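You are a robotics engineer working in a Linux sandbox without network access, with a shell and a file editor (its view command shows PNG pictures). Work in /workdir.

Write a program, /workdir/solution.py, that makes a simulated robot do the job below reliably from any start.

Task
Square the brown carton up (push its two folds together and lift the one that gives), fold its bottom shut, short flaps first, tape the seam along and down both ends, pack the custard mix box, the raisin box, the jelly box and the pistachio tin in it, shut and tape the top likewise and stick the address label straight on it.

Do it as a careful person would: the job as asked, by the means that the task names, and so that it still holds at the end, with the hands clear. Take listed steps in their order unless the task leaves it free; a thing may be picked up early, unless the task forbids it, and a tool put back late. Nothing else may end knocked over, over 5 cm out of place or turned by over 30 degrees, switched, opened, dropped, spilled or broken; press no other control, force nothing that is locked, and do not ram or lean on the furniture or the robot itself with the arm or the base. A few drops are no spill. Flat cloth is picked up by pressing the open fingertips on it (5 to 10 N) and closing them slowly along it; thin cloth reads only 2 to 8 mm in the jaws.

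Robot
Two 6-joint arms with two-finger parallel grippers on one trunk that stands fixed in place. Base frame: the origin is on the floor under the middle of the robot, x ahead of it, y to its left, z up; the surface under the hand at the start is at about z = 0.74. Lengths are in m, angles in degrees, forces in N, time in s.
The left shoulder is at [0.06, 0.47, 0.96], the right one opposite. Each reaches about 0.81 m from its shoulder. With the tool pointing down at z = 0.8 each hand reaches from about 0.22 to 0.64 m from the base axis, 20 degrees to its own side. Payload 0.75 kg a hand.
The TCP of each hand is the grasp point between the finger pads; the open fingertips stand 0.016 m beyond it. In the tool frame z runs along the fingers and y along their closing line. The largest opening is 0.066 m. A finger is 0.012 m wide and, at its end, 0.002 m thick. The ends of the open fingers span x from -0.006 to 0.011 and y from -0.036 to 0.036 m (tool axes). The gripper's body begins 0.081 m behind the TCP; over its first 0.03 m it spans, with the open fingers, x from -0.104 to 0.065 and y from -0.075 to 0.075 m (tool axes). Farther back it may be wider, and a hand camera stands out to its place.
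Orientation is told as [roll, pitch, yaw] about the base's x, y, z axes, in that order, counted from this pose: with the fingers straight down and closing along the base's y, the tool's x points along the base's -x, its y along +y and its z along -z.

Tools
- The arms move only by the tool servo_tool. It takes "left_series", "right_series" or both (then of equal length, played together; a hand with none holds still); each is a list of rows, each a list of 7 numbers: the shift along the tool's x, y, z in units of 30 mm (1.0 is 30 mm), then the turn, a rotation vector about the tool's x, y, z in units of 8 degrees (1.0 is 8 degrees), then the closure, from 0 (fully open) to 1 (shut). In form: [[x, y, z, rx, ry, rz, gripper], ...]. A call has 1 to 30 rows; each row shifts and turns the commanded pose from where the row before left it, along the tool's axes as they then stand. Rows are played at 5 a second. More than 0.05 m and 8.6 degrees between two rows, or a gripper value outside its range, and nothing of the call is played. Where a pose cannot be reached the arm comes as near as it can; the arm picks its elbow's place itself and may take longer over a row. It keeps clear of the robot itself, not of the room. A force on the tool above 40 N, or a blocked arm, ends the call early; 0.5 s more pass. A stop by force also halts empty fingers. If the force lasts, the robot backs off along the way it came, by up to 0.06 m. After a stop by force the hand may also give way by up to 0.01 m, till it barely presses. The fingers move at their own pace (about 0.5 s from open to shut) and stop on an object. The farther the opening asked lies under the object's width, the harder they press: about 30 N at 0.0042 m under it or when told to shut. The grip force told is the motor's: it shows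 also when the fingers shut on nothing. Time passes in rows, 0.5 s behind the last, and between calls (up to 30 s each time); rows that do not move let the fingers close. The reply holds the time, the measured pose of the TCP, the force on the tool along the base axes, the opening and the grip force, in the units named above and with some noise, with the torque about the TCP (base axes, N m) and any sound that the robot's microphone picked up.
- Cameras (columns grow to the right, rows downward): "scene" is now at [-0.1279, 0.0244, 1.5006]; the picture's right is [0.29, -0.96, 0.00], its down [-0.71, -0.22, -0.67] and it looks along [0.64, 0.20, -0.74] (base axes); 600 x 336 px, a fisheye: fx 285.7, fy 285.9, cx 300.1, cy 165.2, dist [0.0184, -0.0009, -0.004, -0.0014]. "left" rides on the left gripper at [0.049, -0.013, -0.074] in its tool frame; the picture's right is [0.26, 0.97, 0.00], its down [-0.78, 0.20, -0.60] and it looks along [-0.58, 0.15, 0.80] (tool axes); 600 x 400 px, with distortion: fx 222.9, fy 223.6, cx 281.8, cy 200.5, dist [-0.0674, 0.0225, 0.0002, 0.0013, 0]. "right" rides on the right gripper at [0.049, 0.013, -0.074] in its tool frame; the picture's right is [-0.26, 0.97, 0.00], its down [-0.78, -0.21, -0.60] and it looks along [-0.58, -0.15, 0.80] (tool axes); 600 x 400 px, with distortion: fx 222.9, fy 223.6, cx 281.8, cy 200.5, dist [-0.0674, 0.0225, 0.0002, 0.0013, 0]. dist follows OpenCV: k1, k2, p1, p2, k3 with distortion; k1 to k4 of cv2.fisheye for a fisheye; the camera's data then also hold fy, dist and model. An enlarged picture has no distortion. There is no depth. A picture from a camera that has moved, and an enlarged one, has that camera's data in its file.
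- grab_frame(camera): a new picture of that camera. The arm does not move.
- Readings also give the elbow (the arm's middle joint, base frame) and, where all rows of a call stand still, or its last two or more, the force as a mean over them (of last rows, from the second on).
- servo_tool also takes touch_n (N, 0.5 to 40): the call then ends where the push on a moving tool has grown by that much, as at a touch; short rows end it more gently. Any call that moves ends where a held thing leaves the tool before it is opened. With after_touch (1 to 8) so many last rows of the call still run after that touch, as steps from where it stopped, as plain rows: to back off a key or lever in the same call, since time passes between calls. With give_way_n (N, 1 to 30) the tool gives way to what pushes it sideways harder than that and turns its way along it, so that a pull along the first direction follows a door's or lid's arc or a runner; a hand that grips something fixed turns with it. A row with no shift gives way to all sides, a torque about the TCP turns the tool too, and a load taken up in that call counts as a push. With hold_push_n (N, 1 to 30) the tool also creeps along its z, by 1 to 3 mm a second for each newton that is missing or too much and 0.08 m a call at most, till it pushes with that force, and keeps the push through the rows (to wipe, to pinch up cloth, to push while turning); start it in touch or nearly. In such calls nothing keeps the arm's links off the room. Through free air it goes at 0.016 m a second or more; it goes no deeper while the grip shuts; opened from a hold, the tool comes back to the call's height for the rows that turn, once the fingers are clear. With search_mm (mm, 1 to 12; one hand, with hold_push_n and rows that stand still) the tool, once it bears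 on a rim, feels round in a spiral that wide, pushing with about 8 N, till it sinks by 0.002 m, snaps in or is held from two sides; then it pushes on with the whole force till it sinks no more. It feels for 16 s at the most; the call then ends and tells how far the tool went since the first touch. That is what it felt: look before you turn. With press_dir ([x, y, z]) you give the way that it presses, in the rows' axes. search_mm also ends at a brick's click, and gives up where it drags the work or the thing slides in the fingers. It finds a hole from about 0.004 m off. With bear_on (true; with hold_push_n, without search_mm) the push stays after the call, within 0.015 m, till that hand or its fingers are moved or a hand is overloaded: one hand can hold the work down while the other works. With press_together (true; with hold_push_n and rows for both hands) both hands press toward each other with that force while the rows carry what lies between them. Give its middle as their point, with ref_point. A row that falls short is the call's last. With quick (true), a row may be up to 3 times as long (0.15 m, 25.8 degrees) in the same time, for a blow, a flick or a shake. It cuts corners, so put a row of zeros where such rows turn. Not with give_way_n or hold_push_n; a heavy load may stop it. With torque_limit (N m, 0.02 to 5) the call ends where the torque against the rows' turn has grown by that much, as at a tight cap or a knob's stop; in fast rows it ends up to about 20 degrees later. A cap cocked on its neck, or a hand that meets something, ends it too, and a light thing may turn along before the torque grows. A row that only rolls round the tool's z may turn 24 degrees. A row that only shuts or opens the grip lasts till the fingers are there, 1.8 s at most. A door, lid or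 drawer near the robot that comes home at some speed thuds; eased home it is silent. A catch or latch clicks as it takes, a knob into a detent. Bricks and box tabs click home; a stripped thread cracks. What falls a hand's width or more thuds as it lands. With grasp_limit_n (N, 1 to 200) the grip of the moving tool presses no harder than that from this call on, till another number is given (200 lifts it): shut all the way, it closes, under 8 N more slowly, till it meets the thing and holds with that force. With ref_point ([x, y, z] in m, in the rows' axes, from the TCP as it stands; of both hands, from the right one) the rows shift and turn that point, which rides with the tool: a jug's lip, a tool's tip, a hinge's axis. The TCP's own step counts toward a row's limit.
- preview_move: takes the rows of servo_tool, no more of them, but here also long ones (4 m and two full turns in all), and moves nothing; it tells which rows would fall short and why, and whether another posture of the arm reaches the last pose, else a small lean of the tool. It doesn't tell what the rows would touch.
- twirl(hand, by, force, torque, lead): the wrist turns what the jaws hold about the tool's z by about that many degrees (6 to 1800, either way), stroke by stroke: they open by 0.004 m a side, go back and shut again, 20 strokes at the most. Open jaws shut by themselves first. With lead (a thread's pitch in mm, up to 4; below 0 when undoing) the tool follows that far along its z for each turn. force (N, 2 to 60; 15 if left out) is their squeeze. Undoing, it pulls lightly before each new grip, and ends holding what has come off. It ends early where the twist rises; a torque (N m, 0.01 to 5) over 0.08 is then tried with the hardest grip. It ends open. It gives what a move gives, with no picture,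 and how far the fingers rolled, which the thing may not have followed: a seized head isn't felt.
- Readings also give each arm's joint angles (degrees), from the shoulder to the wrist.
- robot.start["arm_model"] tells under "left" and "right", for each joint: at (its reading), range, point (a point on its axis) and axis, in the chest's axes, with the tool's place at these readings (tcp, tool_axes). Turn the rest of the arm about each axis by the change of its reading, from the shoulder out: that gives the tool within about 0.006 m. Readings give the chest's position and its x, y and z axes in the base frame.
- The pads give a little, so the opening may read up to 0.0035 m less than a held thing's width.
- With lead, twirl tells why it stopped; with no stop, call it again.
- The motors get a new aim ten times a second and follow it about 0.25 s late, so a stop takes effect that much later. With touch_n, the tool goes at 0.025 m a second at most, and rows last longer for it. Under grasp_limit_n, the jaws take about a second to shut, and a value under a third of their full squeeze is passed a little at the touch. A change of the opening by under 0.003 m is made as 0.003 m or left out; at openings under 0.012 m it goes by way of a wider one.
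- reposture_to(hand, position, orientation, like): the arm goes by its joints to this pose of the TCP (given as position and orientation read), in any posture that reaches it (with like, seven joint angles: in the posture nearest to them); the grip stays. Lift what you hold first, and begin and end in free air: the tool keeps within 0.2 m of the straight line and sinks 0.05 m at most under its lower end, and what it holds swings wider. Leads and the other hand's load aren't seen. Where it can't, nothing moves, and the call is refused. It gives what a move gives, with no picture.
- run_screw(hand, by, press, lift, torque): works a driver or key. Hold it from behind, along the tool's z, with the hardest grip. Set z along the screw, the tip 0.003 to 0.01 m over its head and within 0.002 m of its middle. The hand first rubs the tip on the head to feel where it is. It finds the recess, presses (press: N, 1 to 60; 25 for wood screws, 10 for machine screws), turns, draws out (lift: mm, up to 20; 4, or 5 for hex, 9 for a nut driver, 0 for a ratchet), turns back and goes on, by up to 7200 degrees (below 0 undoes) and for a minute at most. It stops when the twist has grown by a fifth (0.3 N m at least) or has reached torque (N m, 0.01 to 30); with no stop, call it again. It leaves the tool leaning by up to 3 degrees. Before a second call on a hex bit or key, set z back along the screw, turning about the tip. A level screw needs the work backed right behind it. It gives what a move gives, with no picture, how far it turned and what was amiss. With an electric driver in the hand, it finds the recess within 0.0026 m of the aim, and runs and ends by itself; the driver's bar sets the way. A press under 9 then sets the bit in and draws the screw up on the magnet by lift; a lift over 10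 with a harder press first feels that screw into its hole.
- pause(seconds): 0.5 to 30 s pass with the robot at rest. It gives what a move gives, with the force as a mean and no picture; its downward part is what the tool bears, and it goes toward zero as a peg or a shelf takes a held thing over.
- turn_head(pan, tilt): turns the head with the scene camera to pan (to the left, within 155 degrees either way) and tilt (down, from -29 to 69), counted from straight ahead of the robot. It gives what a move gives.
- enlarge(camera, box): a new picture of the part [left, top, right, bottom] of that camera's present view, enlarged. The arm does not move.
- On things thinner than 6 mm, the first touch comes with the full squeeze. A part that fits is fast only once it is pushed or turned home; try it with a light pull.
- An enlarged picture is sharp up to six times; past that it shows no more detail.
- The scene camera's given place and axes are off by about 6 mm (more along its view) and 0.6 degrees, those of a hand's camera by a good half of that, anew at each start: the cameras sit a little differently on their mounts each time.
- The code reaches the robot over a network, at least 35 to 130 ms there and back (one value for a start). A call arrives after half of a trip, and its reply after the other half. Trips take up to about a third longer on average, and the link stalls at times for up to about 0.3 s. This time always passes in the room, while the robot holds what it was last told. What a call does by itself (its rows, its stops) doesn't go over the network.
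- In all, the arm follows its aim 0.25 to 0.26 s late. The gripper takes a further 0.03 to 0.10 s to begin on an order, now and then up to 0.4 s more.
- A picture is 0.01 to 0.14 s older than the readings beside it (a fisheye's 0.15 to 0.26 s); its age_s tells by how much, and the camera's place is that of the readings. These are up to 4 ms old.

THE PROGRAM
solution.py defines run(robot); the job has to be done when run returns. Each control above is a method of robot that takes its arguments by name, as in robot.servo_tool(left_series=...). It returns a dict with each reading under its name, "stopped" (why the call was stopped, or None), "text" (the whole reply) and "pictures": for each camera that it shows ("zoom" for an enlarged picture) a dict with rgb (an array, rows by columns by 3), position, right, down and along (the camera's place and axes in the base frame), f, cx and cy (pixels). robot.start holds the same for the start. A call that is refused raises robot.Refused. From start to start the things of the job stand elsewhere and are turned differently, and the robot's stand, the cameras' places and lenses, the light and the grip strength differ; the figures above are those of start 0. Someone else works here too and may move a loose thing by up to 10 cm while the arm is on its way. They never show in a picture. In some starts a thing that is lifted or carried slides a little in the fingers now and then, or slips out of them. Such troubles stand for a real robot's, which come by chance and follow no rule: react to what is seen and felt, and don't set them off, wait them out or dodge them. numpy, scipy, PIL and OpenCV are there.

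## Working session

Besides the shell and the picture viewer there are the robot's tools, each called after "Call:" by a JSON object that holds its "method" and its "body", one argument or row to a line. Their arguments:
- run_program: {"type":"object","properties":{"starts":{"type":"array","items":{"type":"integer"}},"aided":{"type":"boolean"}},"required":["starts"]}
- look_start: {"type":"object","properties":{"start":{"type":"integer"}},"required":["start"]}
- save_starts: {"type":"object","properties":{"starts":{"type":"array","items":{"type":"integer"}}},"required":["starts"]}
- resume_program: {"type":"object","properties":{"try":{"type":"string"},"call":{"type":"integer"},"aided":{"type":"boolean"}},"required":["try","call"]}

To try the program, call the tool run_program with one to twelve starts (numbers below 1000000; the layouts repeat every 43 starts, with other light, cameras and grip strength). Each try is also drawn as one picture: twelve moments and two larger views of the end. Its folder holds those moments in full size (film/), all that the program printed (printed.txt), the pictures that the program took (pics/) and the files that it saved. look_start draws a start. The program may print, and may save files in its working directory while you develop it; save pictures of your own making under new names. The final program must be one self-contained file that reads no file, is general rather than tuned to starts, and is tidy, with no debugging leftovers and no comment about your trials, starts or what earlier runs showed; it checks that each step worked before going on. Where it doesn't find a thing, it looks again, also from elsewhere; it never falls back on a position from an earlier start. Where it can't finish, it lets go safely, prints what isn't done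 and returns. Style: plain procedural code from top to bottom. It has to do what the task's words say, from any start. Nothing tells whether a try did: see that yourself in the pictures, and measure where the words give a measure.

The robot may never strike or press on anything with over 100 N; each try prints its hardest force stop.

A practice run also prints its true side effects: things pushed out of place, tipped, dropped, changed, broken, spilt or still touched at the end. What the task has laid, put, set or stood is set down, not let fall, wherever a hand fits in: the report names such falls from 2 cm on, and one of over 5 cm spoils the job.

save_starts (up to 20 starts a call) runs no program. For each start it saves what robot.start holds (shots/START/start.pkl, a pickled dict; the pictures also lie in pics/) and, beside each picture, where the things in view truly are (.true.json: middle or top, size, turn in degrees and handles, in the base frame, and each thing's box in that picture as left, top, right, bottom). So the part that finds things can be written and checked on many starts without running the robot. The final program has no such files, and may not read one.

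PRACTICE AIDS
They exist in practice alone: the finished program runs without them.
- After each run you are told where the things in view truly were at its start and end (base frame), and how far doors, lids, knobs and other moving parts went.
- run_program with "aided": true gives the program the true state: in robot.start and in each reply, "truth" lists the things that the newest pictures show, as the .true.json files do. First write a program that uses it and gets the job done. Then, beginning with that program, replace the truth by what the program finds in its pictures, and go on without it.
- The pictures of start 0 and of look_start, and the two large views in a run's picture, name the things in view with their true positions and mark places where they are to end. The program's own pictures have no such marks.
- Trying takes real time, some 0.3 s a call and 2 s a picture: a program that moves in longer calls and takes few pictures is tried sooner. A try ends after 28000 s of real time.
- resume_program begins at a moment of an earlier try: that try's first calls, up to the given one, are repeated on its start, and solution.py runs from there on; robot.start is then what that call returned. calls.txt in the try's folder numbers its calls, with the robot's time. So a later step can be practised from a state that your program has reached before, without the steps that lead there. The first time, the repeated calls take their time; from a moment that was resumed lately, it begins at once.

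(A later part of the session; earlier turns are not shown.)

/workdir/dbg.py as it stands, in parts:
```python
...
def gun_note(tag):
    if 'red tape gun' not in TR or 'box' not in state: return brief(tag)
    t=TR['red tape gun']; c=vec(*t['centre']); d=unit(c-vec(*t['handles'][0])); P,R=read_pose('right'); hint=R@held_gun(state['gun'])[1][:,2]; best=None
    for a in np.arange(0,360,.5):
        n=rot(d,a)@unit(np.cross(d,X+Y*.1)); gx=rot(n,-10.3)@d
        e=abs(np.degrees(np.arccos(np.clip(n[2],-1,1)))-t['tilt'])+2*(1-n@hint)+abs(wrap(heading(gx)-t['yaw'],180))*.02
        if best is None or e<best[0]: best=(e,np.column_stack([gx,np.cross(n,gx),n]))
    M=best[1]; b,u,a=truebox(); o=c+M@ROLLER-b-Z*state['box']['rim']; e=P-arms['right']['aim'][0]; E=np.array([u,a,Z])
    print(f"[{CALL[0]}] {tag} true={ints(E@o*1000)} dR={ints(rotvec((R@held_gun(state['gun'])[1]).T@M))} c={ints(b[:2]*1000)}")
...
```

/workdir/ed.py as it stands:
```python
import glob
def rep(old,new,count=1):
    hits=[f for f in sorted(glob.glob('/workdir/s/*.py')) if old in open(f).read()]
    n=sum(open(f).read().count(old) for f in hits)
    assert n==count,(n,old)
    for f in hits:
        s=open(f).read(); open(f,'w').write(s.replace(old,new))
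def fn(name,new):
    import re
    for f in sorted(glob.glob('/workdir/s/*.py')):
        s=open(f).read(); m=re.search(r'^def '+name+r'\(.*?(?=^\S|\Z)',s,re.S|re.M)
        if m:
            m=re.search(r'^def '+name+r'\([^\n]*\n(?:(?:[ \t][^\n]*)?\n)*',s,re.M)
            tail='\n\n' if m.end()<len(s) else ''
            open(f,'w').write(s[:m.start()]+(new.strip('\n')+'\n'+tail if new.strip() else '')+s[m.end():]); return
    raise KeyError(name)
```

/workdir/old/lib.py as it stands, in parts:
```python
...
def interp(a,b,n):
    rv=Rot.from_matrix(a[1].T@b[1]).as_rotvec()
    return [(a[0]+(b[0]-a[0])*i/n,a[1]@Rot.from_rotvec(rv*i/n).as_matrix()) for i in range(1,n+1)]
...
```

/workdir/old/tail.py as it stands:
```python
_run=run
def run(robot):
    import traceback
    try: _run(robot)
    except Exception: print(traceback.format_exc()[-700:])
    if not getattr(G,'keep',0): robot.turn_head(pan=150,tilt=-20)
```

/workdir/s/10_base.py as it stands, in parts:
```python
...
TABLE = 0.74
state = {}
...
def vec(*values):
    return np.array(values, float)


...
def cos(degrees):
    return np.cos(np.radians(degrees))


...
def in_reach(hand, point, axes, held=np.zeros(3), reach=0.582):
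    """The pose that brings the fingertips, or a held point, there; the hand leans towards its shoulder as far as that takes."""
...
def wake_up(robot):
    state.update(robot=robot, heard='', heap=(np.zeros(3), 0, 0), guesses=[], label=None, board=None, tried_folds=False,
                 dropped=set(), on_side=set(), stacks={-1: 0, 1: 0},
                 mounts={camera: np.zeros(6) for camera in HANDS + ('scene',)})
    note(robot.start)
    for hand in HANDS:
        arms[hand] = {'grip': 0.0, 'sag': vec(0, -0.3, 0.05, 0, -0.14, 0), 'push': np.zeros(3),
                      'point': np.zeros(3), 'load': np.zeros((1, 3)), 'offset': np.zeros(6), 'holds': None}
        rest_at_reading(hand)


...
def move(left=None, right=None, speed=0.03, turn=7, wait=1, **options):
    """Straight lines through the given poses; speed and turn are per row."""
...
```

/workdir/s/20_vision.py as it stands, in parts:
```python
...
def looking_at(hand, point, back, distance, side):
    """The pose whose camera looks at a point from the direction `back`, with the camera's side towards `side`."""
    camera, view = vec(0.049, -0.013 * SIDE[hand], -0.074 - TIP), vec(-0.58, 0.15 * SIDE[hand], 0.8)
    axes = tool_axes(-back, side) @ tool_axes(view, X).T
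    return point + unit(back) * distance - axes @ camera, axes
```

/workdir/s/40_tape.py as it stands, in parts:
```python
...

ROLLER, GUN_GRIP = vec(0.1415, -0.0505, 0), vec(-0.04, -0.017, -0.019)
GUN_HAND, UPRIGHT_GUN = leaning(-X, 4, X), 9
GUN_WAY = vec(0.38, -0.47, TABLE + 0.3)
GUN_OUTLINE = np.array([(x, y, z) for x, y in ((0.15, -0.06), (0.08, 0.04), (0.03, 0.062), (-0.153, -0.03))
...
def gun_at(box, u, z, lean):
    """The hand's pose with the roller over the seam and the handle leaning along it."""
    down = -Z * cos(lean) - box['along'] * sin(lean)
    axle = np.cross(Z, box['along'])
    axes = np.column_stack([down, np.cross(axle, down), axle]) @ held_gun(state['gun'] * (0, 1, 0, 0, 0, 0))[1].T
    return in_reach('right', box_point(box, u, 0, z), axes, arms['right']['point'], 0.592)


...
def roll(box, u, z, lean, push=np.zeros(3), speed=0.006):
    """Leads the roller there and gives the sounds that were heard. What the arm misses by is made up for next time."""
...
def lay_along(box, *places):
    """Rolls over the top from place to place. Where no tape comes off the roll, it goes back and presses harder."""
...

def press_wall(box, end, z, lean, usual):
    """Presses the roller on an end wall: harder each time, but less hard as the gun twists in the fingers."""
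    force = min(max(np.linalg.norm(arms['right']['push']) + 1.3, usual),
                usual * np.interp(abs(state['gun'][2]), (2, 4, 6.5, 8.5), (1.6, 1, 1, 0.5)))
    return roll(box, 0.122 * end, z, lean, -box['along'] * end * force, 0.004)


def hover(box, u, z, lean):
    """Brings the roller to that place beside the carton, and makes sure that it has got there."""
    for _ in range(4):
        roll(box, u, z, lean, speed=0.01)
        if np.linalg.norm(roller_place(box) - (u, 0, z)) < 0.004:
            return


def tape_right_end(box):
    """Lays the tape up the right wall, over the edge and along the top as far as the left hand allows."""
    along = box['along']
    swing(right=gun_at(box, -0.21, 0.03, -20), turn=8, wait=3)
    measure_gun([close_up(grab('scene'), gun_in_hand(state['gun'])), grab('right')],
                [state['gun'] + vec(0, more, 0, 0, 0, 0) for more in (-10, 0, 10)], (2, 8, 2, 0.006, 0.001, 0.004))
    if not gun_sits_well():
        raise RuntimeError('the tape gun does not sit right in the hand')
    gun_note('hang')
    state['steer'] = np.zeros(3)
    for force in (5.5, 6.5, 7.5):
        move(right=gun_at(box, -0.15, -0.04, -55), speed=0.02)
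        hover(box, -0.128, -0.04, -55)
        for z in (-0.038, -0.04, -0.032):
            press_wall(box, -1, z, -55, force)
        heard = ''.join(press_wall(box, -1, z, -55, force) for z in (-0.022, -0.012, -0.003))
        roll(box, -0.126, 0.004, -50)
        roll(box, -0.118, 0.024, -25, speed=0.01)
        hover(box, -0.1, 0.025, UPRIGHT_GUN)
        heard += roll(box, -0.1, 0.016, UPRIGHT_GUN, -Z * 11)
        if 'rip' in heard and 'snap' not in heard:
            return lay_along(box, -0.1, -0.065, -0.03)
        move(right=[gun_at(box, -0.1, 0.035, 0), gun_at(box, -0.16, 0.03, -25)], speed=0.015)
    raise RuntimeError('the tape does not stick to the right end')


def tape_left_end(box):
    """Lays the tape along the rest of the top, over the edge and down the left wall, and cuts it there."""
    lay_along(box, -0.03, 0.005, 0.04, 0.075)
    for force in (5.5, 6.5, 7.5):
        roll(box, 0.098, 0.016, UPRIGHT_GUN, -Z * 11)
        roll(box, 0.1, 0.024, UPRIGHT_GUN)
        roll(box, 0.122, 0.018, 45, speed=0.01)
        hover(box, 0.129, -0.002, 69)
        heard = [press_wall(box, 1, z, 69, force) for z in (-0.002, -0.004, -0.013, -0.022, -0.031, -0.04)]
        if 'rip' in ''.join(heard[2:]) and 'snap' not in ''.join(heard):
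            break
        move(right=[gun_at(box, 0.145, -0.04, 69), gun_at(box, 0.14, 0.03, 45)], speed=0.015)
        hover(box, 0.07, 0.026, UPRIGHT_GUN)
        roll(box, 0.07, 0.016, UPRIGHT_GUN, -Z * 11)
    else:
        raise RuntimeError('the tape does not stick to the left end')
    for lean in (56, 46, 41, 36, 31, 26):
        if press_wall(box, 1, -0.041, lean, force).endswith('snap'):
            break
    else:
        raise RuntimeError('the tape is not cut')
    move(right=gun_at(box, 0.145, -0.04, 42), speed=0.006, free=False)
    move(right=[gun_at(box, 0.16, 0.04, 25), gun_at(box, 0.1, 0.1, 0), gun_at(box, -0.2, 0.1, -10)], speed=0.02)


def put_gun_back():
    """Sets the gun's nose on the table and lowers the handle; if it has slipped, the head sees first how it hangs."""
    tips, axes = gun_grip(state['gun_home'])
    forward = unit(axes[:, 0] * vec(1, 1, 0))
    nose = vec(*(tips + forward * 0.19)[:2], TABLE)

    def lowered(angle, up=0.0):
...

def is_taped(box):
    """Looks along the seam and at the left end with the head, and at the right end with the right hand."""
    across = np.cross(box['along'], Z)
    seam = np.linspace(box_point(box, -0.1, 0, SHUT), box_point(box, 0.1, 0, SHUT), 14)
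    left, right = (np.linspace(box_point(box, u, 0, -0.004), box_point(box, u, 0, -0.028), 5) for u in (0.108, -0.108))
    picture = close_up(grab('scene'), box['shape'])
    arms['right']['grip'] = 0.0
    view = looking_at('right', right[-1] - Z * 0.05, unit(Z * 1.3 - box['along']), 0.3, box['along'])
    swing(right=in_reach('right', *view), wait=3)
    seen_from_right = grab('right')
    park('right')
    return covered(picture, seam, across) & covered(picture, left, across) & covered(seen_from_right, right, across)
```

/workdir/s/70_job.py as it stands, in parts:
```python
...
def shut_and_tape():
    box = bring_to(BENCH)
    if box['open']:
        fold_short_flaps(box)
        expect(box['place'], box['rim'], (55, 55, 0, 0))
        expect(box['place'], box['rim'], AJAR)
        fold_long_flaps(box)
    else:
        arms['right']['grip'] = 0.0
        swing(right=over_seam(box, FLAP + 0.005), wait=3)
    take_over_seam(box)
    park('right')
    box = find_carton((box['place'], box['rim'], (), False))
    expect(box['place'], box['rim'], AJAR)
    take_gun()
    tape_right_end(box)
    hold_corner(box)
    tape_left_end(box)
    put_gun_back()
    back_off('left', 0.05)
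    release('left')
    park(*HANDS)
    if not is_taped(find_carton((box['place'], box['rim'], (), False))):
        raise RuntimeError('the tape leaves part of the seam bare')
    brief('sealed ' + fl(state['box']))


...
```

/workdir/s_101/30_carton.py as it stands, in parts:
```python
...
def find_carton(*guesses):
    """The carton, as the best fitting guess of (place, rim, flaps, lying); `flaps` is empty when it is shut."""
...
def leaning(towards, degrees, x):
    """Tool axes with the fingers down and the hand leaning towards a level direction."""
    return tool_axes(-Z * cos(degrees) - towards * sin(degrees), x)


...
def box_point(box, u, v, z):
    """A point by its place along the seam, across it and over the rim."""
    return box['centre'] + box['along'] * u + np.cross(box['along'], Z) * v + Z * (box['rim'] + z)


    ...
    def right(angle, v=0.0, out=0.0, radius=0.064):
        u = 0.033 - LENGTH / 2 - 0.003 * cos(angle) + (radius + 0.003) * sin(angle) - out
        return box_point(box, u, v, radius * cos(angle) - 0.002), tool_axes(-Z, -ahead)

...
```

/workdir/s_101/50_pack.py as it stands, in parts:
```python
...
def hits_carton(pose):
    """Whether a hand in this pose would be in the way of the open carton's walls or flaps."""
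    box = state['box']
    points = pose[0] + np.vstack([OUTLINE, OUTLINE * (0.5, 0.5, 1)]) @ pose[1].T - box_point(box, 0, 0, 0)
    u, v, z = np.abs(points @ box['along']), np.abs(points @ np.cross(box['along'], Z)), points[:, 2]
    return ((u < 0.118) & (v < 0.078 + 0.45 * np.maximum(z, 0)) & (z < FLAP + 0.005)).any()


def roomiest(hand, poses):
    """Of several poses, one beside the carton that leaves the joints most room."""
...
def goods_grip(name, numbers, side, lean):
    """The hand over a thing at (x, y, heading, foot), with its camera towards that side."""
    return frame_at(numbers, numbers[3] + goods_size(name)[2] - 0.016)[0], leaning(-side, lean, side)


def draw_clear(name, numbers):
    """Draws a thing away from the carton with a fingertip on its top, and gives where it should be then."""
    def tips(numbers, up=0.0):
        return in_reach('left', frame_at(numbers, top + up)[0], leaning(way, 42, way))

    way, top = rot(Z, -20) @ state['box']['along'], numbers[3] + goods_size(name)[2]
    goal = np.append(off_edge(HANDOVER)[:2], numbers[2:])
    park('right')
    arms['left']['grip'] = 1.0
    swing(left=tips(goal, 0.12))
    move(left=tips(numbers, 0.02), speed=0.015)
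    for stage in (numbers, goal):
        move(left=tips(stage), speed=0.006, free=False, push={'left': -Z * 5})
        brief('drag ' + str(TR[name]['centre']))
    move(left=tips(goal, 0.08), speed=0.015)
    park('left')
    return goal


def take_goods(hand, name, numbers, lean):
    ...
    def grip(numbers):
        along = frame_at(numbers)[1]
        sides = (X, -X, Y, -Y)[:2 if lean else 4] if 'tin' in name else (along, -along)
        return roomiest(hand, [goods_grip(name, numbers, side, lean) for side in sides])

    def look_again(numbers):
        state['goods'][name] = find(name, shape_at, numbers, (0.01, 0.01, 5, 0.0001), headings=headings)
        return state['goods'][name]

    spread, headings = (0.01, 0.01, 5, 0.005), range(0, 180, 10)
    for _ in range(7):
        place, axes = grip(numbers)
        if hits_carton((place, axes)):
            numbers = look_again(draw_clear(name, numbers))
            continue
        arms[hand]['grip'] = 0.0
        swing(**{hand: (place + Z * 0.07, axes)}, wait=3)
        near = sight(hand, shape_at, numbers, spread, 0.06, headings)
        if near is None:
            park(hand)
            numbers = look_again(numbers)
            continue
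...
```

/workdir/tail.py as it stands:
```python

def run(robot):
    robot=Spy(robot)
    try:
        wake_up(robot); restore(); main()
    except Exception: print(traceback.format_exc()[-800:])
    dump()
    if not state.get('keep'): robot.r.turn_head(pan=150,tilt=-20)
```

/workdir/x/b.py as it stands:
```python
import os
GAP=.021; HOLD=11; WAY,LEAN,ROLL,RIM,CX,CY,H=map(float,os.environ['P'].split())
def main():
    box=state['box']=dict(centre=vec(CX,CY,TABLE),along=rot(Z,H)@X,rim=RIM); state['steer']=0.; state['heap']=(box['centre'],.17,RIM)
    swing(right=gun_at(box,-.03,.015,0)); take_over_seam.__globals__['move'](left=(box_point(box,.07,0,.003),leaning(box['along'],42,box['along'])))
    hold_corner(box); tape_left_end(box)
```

```bash
cd /workdir && cat > /tmp/e.py <<'EOF'
from ed import *
rep("ROLLER, GUN_GRIP = vec(0.1415, -0.0505, 0),","ROLLER, GUN_GRIP = vec(0.1415, -0.0505, 0.003),")
rep("GUN_WAY = vec(0.38, -0.47, TABLE + 0.3)","GUN_WAY = vec(0.47, -0.47, TABLE + 0.3)")
fn('press_wall','''
def press_wall(box, end, z, lean, force):
    """Presses the roller on an end wall, less hard as the gun twists in the fingers."""
    force -= np.interp(abs(state['gun'][2]), (6.5, 8.5), (0, 0.9 if end > 0 else 2.2))
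    return roll(box, 0.122 * end, z, lean, -box['along'] * end * force, 0.004)
''')
rep("for force in (5.5, 6.5, 7.5):","for force in WALL_FORCES:",2)
rep("GUN_HAND, UPRIGHT_GUN = leaning(-X, 4, X), 9","GUN_HAND, UPRIGHT_GUN, WALL_FORCES = leaning(-X, 4, X), 9, (5.3, 6.3, 7.3)")
fn('tape_left_end','''
def tape_left_end(box):
    """Lays the tape along the rest of the top, over the edge and down the left wall, and cuts it there."""
    lay_along(box, -0.03, 0.005, 0.04, 0.075)
    for force in WALL_FORCES:
        roll(box, 0.098, 0.016, UPRIGHT_GUN, -Z * 11)
        roll(box, 0.1, 0.024, UPRIGHT_GUN)
        roll(box, 0.122, 0.018, 45, speed=0.01)
        hover(box, 0.129, -0.002, 69)
        heard = [press_wall(box, 1, z, 69, force) for z in (-0.002, -0.004, -0.013, -0.022)]
        if 'rip' in ''.join(heard[2:]) and 'snap' not in ''.join(heard):
            break
        move(right=[gun_at(box, 0.145, -0.022, 69), gun_at(box, 0.14, 0.03, 45)], speed=0.015)
        hover(box, 0.07, 0.026, UPRIGHT_GUN)
        roll(box, 0.07, 0.016, UPRIGHT_GUN, -Z * 11)
    else:
        raise RuntimeError('the tape does not stick to the left end')
    for again, aside in enumerate((0, 0.009, -0.009, 0)):
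        seam = dict(box, centre=box['centre'] + np.cross(box['along'], Z) * aside)
        if again:
            hover(seam, 0.129, -0.031, 69)
        if 'rip' in ''.join(press_wall(seam, 1, z, 69, force + 0.4 * again) for z in (-0.031, -0.04)):
            break
    for lean in (56, 46, 41, 36, 31, 26):
        if press_wall(seam, 1, -0.041, lean, force).endswith('snap'):
            break
    else:
        raise RuntimeError('the tape is not cut')
    move(right=gun_at(box, 0.145, -0.04, 42), speed=0.006, free=False)
    move(right=[gun_at(box, 0.16, 0.04, 25), gun_at(box, 0.1, 0.1, 0), gun_at(box, -0.2, 0.1, -10)], speed=0.02)
''')
rep('''def is_taped(box):
    """Looks along the seam and at the left end with the head, and at the right end with the right hand."""''',
'''def is_taped(box, depth):
    """Looks along the seam and down the left end with the head, and down the right end with the right hand."""''')
rep("box_point(box, u, 0, -0.028), 5) for u in (0.108, -0.108))","box_point(box, u, 0, -depth), 6) for u in (0.108, -0.108))")
rep("view = looking_at('right', right[-1] - Z * 0.05,","view = looking_at('right', right[0] - Z * 0.074,")
rep('''    if not is_taped(find_carton((box['place'], box['rim'], (), False))):
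''','''    state['strips'].append(box['rim'])
    if not is_taped(find_carton((box['place'], box['rim'], (), False)), 0.044 if state['strips'].count(box['rim']) < 2 else 0.028):
''')
rep("dropped=set(), on_side=set(), stacks={-1: 0, 1: 0},","dropped=set(), on_side=set(), stacks={-1: 0, 1: 0}, strips=[],")
rep("return roomiest(hand, [goods_grip(name, numbers, side, lean) for side in sides])","return roomiest(hand, [in_reach(hand, *goods_grip(name, numbers, side, lean), reach=0.586) for side in sides])")
rep('''        if hits_carton((place, axes)):
            numbers = look_again(draw_clear''','''        if hits_carton((place, axes)) or -axes[2, 2] < cos(lean + 13):
            numbers = look_again(draw_clear''')
rep("Draws a thing away from the carton with a fingertip on its top, and gives where it should be then.","Draws a thing to where it can be gripped, with a fingertip on its top, and gives where it should be then.")
EOF
PYTHONPATH=.:$PYTHONPATH python3 /tmp/e.py && sed -i "s/o=c+M@ROLLER-b/o=c+M@(ROLLER*(1,1,0))-b/" dbg.py && cat s/20_vision.py | sed -n 1,257p
```

```text
# ---------------------------------------------------------------- seeing
# A shape is a list of (colour, corners) pairs, each a convex solid.

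HUES = {'brown': (67, 13, 0.24), 'yellow': (82, 9, 0.6), 'red': (36, 12, 0.45), 'orange': (67, 12, 0.62),
        'green': (150, 32, 0.16), 'purple': (-31, 35, 0.14)}
TURNS = np.arange(-42, 43, 6)


def in_view(picture, points):
    height, width = picture['rgb'].shape[:2]
    pixels = project(picture, points)
    offset = points - picture['position']
    ahead = offset @ picture['along'] > 0.25 * np.linalg.norm(offset, axis=-1)
    return pixels, ahead & (pixels > 0).all(-1) & (pixels < (width - 1, height - 1)).all(-1)


def sample(image, pixels):
    flat = pixels.reshape(-1, 2)
    return ndimage.map_coordinates(image, [flat[:, 1], flat[:, 0]], order=1, cval=np.nan).reshape(pixels.shape[:-1])


def table_colour(picture):
    grid = np.stack(np.meshgrid(np.arange(0.22, 0.62, 0.01), np.arange(-0.55, 0.45, 0.01), [TABLE]), -1).reshape(-1, 3)
    pixels, seen = in_view(picture, grid)
    if seen.sum() < 40:
        return vec(215, 182, 146)
    colours = picture['rgb'][pixels[seen, 1].astype(int), pixels[seen, 0].astype(int)].astype(float)
    return np.median(colours[colours.min(1) >= 0.8 * np.percentile(colours.min(1), 95)], 0)


def develop(picture, white=None):
    """Adds hue, saturation and brightness, all counted from the colour of the table."""
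    picture = dict(picture, white=table_colour(picture) if white is None else white)
    light = cv2.GaussianBlur(picture['rgb'].astype(np.float32), (0, 0), 0.7) / picture['white'].astype(np.float32)
    red, green, blue = np.moveaxis(np.log(light + 0.04), -1, 0)
    a, b = (red - green) / 2 ** 0.5, (red + green - 2 * blue) / 6 ** 0.5
    picture.update(hue=np.degrees(np.arctan2(b, a)), saturation=np.hypot(a, b), value=light.max(-1), pale=light.min(-1))
    return picture


def likeness(picture, colour):
    """How much each pixel looks like that colour, 0 to 1."""
    if colour == 'white':
        return np.clip(picture['pale'] / 0.3 - 1, 0, 1) * np.clip(2 - picture['saturation'] / 0.11, 0, 1)
    if colour == 'edge':
        slope = ndimage.gaussian_gradient_magnitude(np.log(picture['value'] + 0.03), 1.2)
        return np.clip(slope / 0.012 - 0.25, 0, 1) * np.clip(2 - ndimage.maximum_filter(picture['saturation'], 7) / 0.15, 0, 1)
    if colour not in picture:
        hue, spread, strength = HUES[colour]
        picture[colour] = (np.clip(2 - np.abs(wrap(picture['hue'] - hue)) / spread * 1.2, 0, 1)
                           * np.clip(picture['saturation'] / strength * 1.3 - 0.55, 0, 1)
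                           * np.clip(picture['value'] / 0.06 - 1, 0, 1))
        if colour == 'brown':
            picture[colour] *= np.clip((0.75 - picture['saturation']) / 0.1, 0, 1)
    return picture[colour]


def block(middle, along, size):
    """Corners of an upright block with its top's middle at that point."""
    return np.array([middle + along * size[0] * a + np.cross(along, Z) * size[1] * b - Z * size[2] * c
                     for a in (-0.5, 0.5) for b in (-0.5, 0.5) for c in (0, 1)])


def drum(middle, axis, radius, length):
    """Corners of a cylinder that reaches from that point against its axis."""
    spoke = unit(np.cross(axis, vec(0.6, 0.7, 0.4))) * radius
    ring = np.array([middle + spoke * cos(a) + np.cross(axis, spoke) * sin(a) for a in range(0, 360, 15)])
    return np.vstack([ring, ring - axis * length])


def contour(picture, shape, spacing):
    """Points along the shape's outline, as (solid, corner, next corner, share), with their outward normals."""
    hulls, found, normals = [], [], []
    for _, corners in shape:
        offset = corners - picture['position']
        flat = np.stack([offset @ picture['right'], offset @ picture['down']], -1)
        flat = (flat / np.maximum(offset @ picture['along'], 0.01)[:, None] * picture['f']).astype(np.float32)
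        hulls.append((flat, cv2.convexHull(flat, returnPoints=False)[:, 0]))
    for number, (flat, order) in enumerate(hulls):
        corners = shape[number][1]
        for i, j in zip(order, np.roll(order, -1)):
            count = min(40, max(1, int(np.linalg.norm(flat[j] - flat[i]) / spacing)))
            shares = (np.arange(count) + 0.5) / count
            points = corners[i] + shares[:, None] * (corners[j] - corners[i])
            pixels, seen = in_view(picture, points)
            way = project(picture, points + (corners[j] - corners[i]) * 0.01) - pixels
            normal = way[:, ::-1] * (1, -1) / (np.linalg.norm(way, axis=1, keepdims=True) + 1e-9)
            depths = (corners[[i, j]] - picture['position']) @ picture['along']
            for share, out, inside in zip(shares, normal, seen):
                k = share * depths[1] / (depths[0] + share * (depths[1] - depths[0]))
                spot = tuple(map(float, flat[i] + k * (flat[j] - flat[i]) + out * 2))
                if inside and not any(cv2.pointPolygonTest(other[hull], spot, False) > 0
                                      for n, (other, hull) in enumerate(hulls) if n != number):
                    found.append((number, i, j, share))
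                    normals.append(out)
    return found, np.array(normals).reshape(-1, 2)


def contour_points(shape, found):
    first = np.cumsum([0] + [len(corners) for _, corners in shape])
    corners = np.vstack([corners for _, corners in shape])
    number, i, j = np.array(found)[:, :3].astype(int).T
    share = np.array(found)[:, 3:]
    return corners[first[number] + i] * (1 - share) + corners[first[number] + j] * share


def match_edges(picture, shape, reach):
    """For each point of the outline, the nearby pixel where the shape's colour ends."""
    depth = np.linalg.norm(shape[0][1].mean(0) - picture['position'])
    found, normals = contour(picture, shape, max(2.5, 0.004 * picture['f'] / depth))
    if not found:
        return [], normals, normals, 0
    points = contour_points(shape, found)
    pixels = project(picture, points)
    scale = picture['f'] / np.linalg.norm(points - picture['position'], axis=1)
    reach = np.maximum(2.0, reach * scale)
    steps = np.arange(-np.ceil(reach.max()) - 4, np.ceil(reach.max()) + 4.1, 0.5)
    lines = pixels[:, None] + normals[:, None] * steps[:, None]
    profiles = np.zeros(lines.shape[:2])
    for number, (colour, _) in enumerate(shape):
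        mine = np.array([entry[0] == number for entry in found])
        profiles[mine] = sample(likeness(picture, colour), lines[mine])
    fall = -ndimage.gaussian_filter1d(profiles, 2.4, order=1, mode='nearest') * 6
    score = np.nan_to_num(fall) * (np.abs(steps) <= reach[:, None]) * (1 - 0.3 * np.abs(steps) / reach[:, None])
    best = np.clip(score.argmax(1), 1, len(steps) - 8)
    rows = np.arange(len(found))
    before, peak, after = (np.nan_to_num(fall[rows, best + k]) for k in (-1, 0, 1))
    offset = steps[best] + 0.25 * np.clip((after - before) / np.maximum(2 * peak - before - after, 1e-6), -1, 1)
    dark = picture.get('dark', 0.3)    # What is darker is taken for a robot arm in front of the shape.
    lit = sample(picture['value'], lines[rows, best + 7]) > dark
    hidden = ~(sample(picture['value'], pixels + normals * 3) > dark)
    if shape[0][0] == 'white':
        lit, hidden = True, ~(sample(picture['value'], pixels - normals * 3) > dark)
    good = (peak > 0.35) & lit
    return ([entry for entry, keep in zip(found, good) if keep], (normals / np.hypot(0.8, 0.0011 * scale)[:, None])[good],
            (pixels + normals * offset[:, None])[good], int((good | ~hidden).sum()))


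def fit(scene, guess, spread, reaches=(0.02, 0.012, 0.006, 0.004)):
    """Moves the numbers of a scene, a function that gives (picture, shape) pairs, till the outlines fit.

    Gives the numbers, and the share and the count of the outline's visible points that lie on an edge.
    """
    guess, spread = np.array(guess, float), np.array(spread, float)
    numbers, close, visible = guess, 0, 1
    for reach in reaches:
        matches = [match_edges(picture, shape, reach) for picture, shape in scene(numbers)]

        def misses(values):
            return np.concatenate([np.zeros(0)] + [
                ((project(picture, contour_points(shape, found)) - targets) * normals).sum(1)
                for (picture, shape), (found, normals, targets, _) in zip(scene(values), matches) if found])

        now = misses(numbers)
        slopes = np.column_stack([(misses(numbers + step * 0.01) - now) / 0.01 for step in np.diag(spread)])
        for _ in range(5):
            weights = 0.3 / (1 + (now / (reach * 200)) ** 2)
            step = np.linalg.solve(slopes.T @ (slopes * weights[:, None]) + np.eye(len(guess)),
                                   slopes.T @ (now * weights) + (numbers - guess) / spread)
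            numbers = numbers - step * spread
            now = misses(numbers)
        close, visible = int((np.abs(now) < 1.5).sum()), max(1, sum(match[3] for match in matches))
    return numbers, close / visible, close


def search(picture, shape_at, middle, reach, headings):
    """The places within reach where the shape's colours fill its outline best, one for each heading, best first."""
    eye, found = picture['position'], []
    corners = np.vstack([corners for _, corners in shape_at(vec(*middle[:2], headings[0]))])
    level, size = corners[:, 2].mean(), np.linalg.norm(corners[:, :2] - middle[:2], axis=1).max() * 1.7
    cell = max(size / 45, reach / 120)
    half, span = int(size / cell), int(reach / cell)
    marks = np.arange(-half - span, half + span + 1) * cell
    grid = np.stack(np.meshgrid(middle[0] + marks, middle[1] + marks, [level], indexing='ij'), -1)[:, :, 0]
    pixels, seen = in_view(picture, grid)
    within = (np.linalg.norm(grid[..., :2] - middle[:2], axis=-1) < reach) & (np.abs(grid[..., 0] - 0.42) < 0.23)
    plans = {}
    for angle in headings:
        masks, scores = {}, 0
        for colour, corners in shape_at(vec(*middle[:2], angle)):
            cast = eye[:2] + (corners - eye)[:, :2] * (level - eye[2]) / (corners[:, 2:] - eye[2])
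            cells = np.round((cast - middle[:2])[:, ::-1] / cell + half).astype(np.int32)
            cv2.fillConvexPoly(masks.setdefault(colour, np.zeros((2 * half + 1,) * 2, np.float32)), cv2.convexHull(cells), 1)
        for colour, mask in masks.items():
            if colour not in plans:
                plans[colour] = (np.nan_to_num(sample(likeness(picture, colour), pixels)) * seen).astype(np.float32)
            ring = cv2.dilate(mask, np.ones((9, 9))) - np.max(list(masks.values()), 0)
            ring = np.maximum(ring, 0)
            scores = scores + cv2.filter2D(plans[colour], -1, mask / mask.sum() - 0.7 * ring / ring.sum()) / len(masks)
        best = np.unravel_index(np.where(within, scores, -1).argmax(), scores.shape)
        found.append((scores[best], vec(*grid[best][:2], angle)))
    return sorted(found, key=lambda entry: -entry[0])


def spot(picture, shape_at, middle, reach, headings):
    """Where the shape roughly is in this picture, or None."""
    for _ in range(2):
        score, middle = search(picture, shape_at, middle, reach, headings)[0]
        reach = min(reach, 0.05)
    return middle if score > 0.15 else None


def close_up(picture, shape):
    corners = np.vstack([corners for _, corners in shape])
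    middle = (corners.min(0) + corners.max(0)) / 2
    return enlarge(picture, middle, np.linalg.norm(corners - middle, axis=1).max() + 0.03)


def measure(pictures, shape_at, guess, spread, reaches=(0.014, 0.008, 0.005, 0.003)):
    return fit(lambda numbers: [(picture, shape_at(numbers)) for picture in pictures], guess, spread, reaches)


def match(camera, shape_at, guess, spread, reach, headings):
    """The numbers of a shape, which begin with its place, from one new picture, and how well they fit."""
    picture = grab(camera)
    place = spot(picture, lambda place: shape_at(np.append(place, guess[3:])), guess, reach, headings)
    if place is None:
        return guess, 0
    guess = np.append(place, guess[3:])
    if camera == 'scene':
        picture = close_up(picture, shape_at(guess))
    numbers, share, count = measure([picture], shape_at, guess, spread)
    seen(picture, shape_at, numbers, share, count)
    return numbers, share * (count > 10)


def sight(camera, shape_at, guess, spread, reach, headings, least=0.4):
    """As `match`, but only the numbers, and None if the shape isn't seen well."""
    numbers, share = match(camera, shape_at, guess, spread, reach, headings)
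    return numbers if share > least else None


def find(what, shape_at, guess, spread=(0.01, 0.01, 5), reach=0.13, headings=None, least=0.4):
    """Looks with the head; if that fails, again with the arms aside, and then with a hand's camera."""
    headings = guess[2] + TURNS if headings is None else headings
    numbers = sight('scene', shape_at, guess, spread, reach, headings, least)
    if numbers is None:
        park(*[hand for hand in HANDS if not arms[hand]['holds']])
        numbers = sight('scene', shape_at, guess, spread, reach + 0.08, headings, least)
    for hand in HANDS[::1 if guess[1] > 0 else -1]:
        if numbers is None and not arms[hand]['holds']:
            point = vec(guess[0], guess[1], TABLE + 0.05)
            view = looking_at(hand, point, unit(shoulder(hand) - point + Z * 0.9), 0.4, point - shoulder(hand))
            if allowed(solve(hand, view)):
                swing(**{hand: view}, wait=3)
                numbers = sight(hand, shape_at, guess, spread, reach, headings, least + 0.2)
                park(hand)
    if numbers is None:
        raise RuntimeError(f'the {what} is not to be seen')
    return numbers


def looking_at(hand, point, back, distance, side):
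    """The pose whose camera looks at a point from the direction `back`, with the camera's side towards `side`."""
    camera, view = vec(0.049, -0.013 * SIDE[hand], -0.074 - TIP), vec(-0.58, 0.15 * SIDE[hand], 0.8)
    axes = tool_axes(-back, side) @ tool_axes(view, X).T
    return point + unit(back) * distance - axes @ camera, axes
```

```bash
cd /workdir && ./b.py k,a
```

```text
(no output)
```

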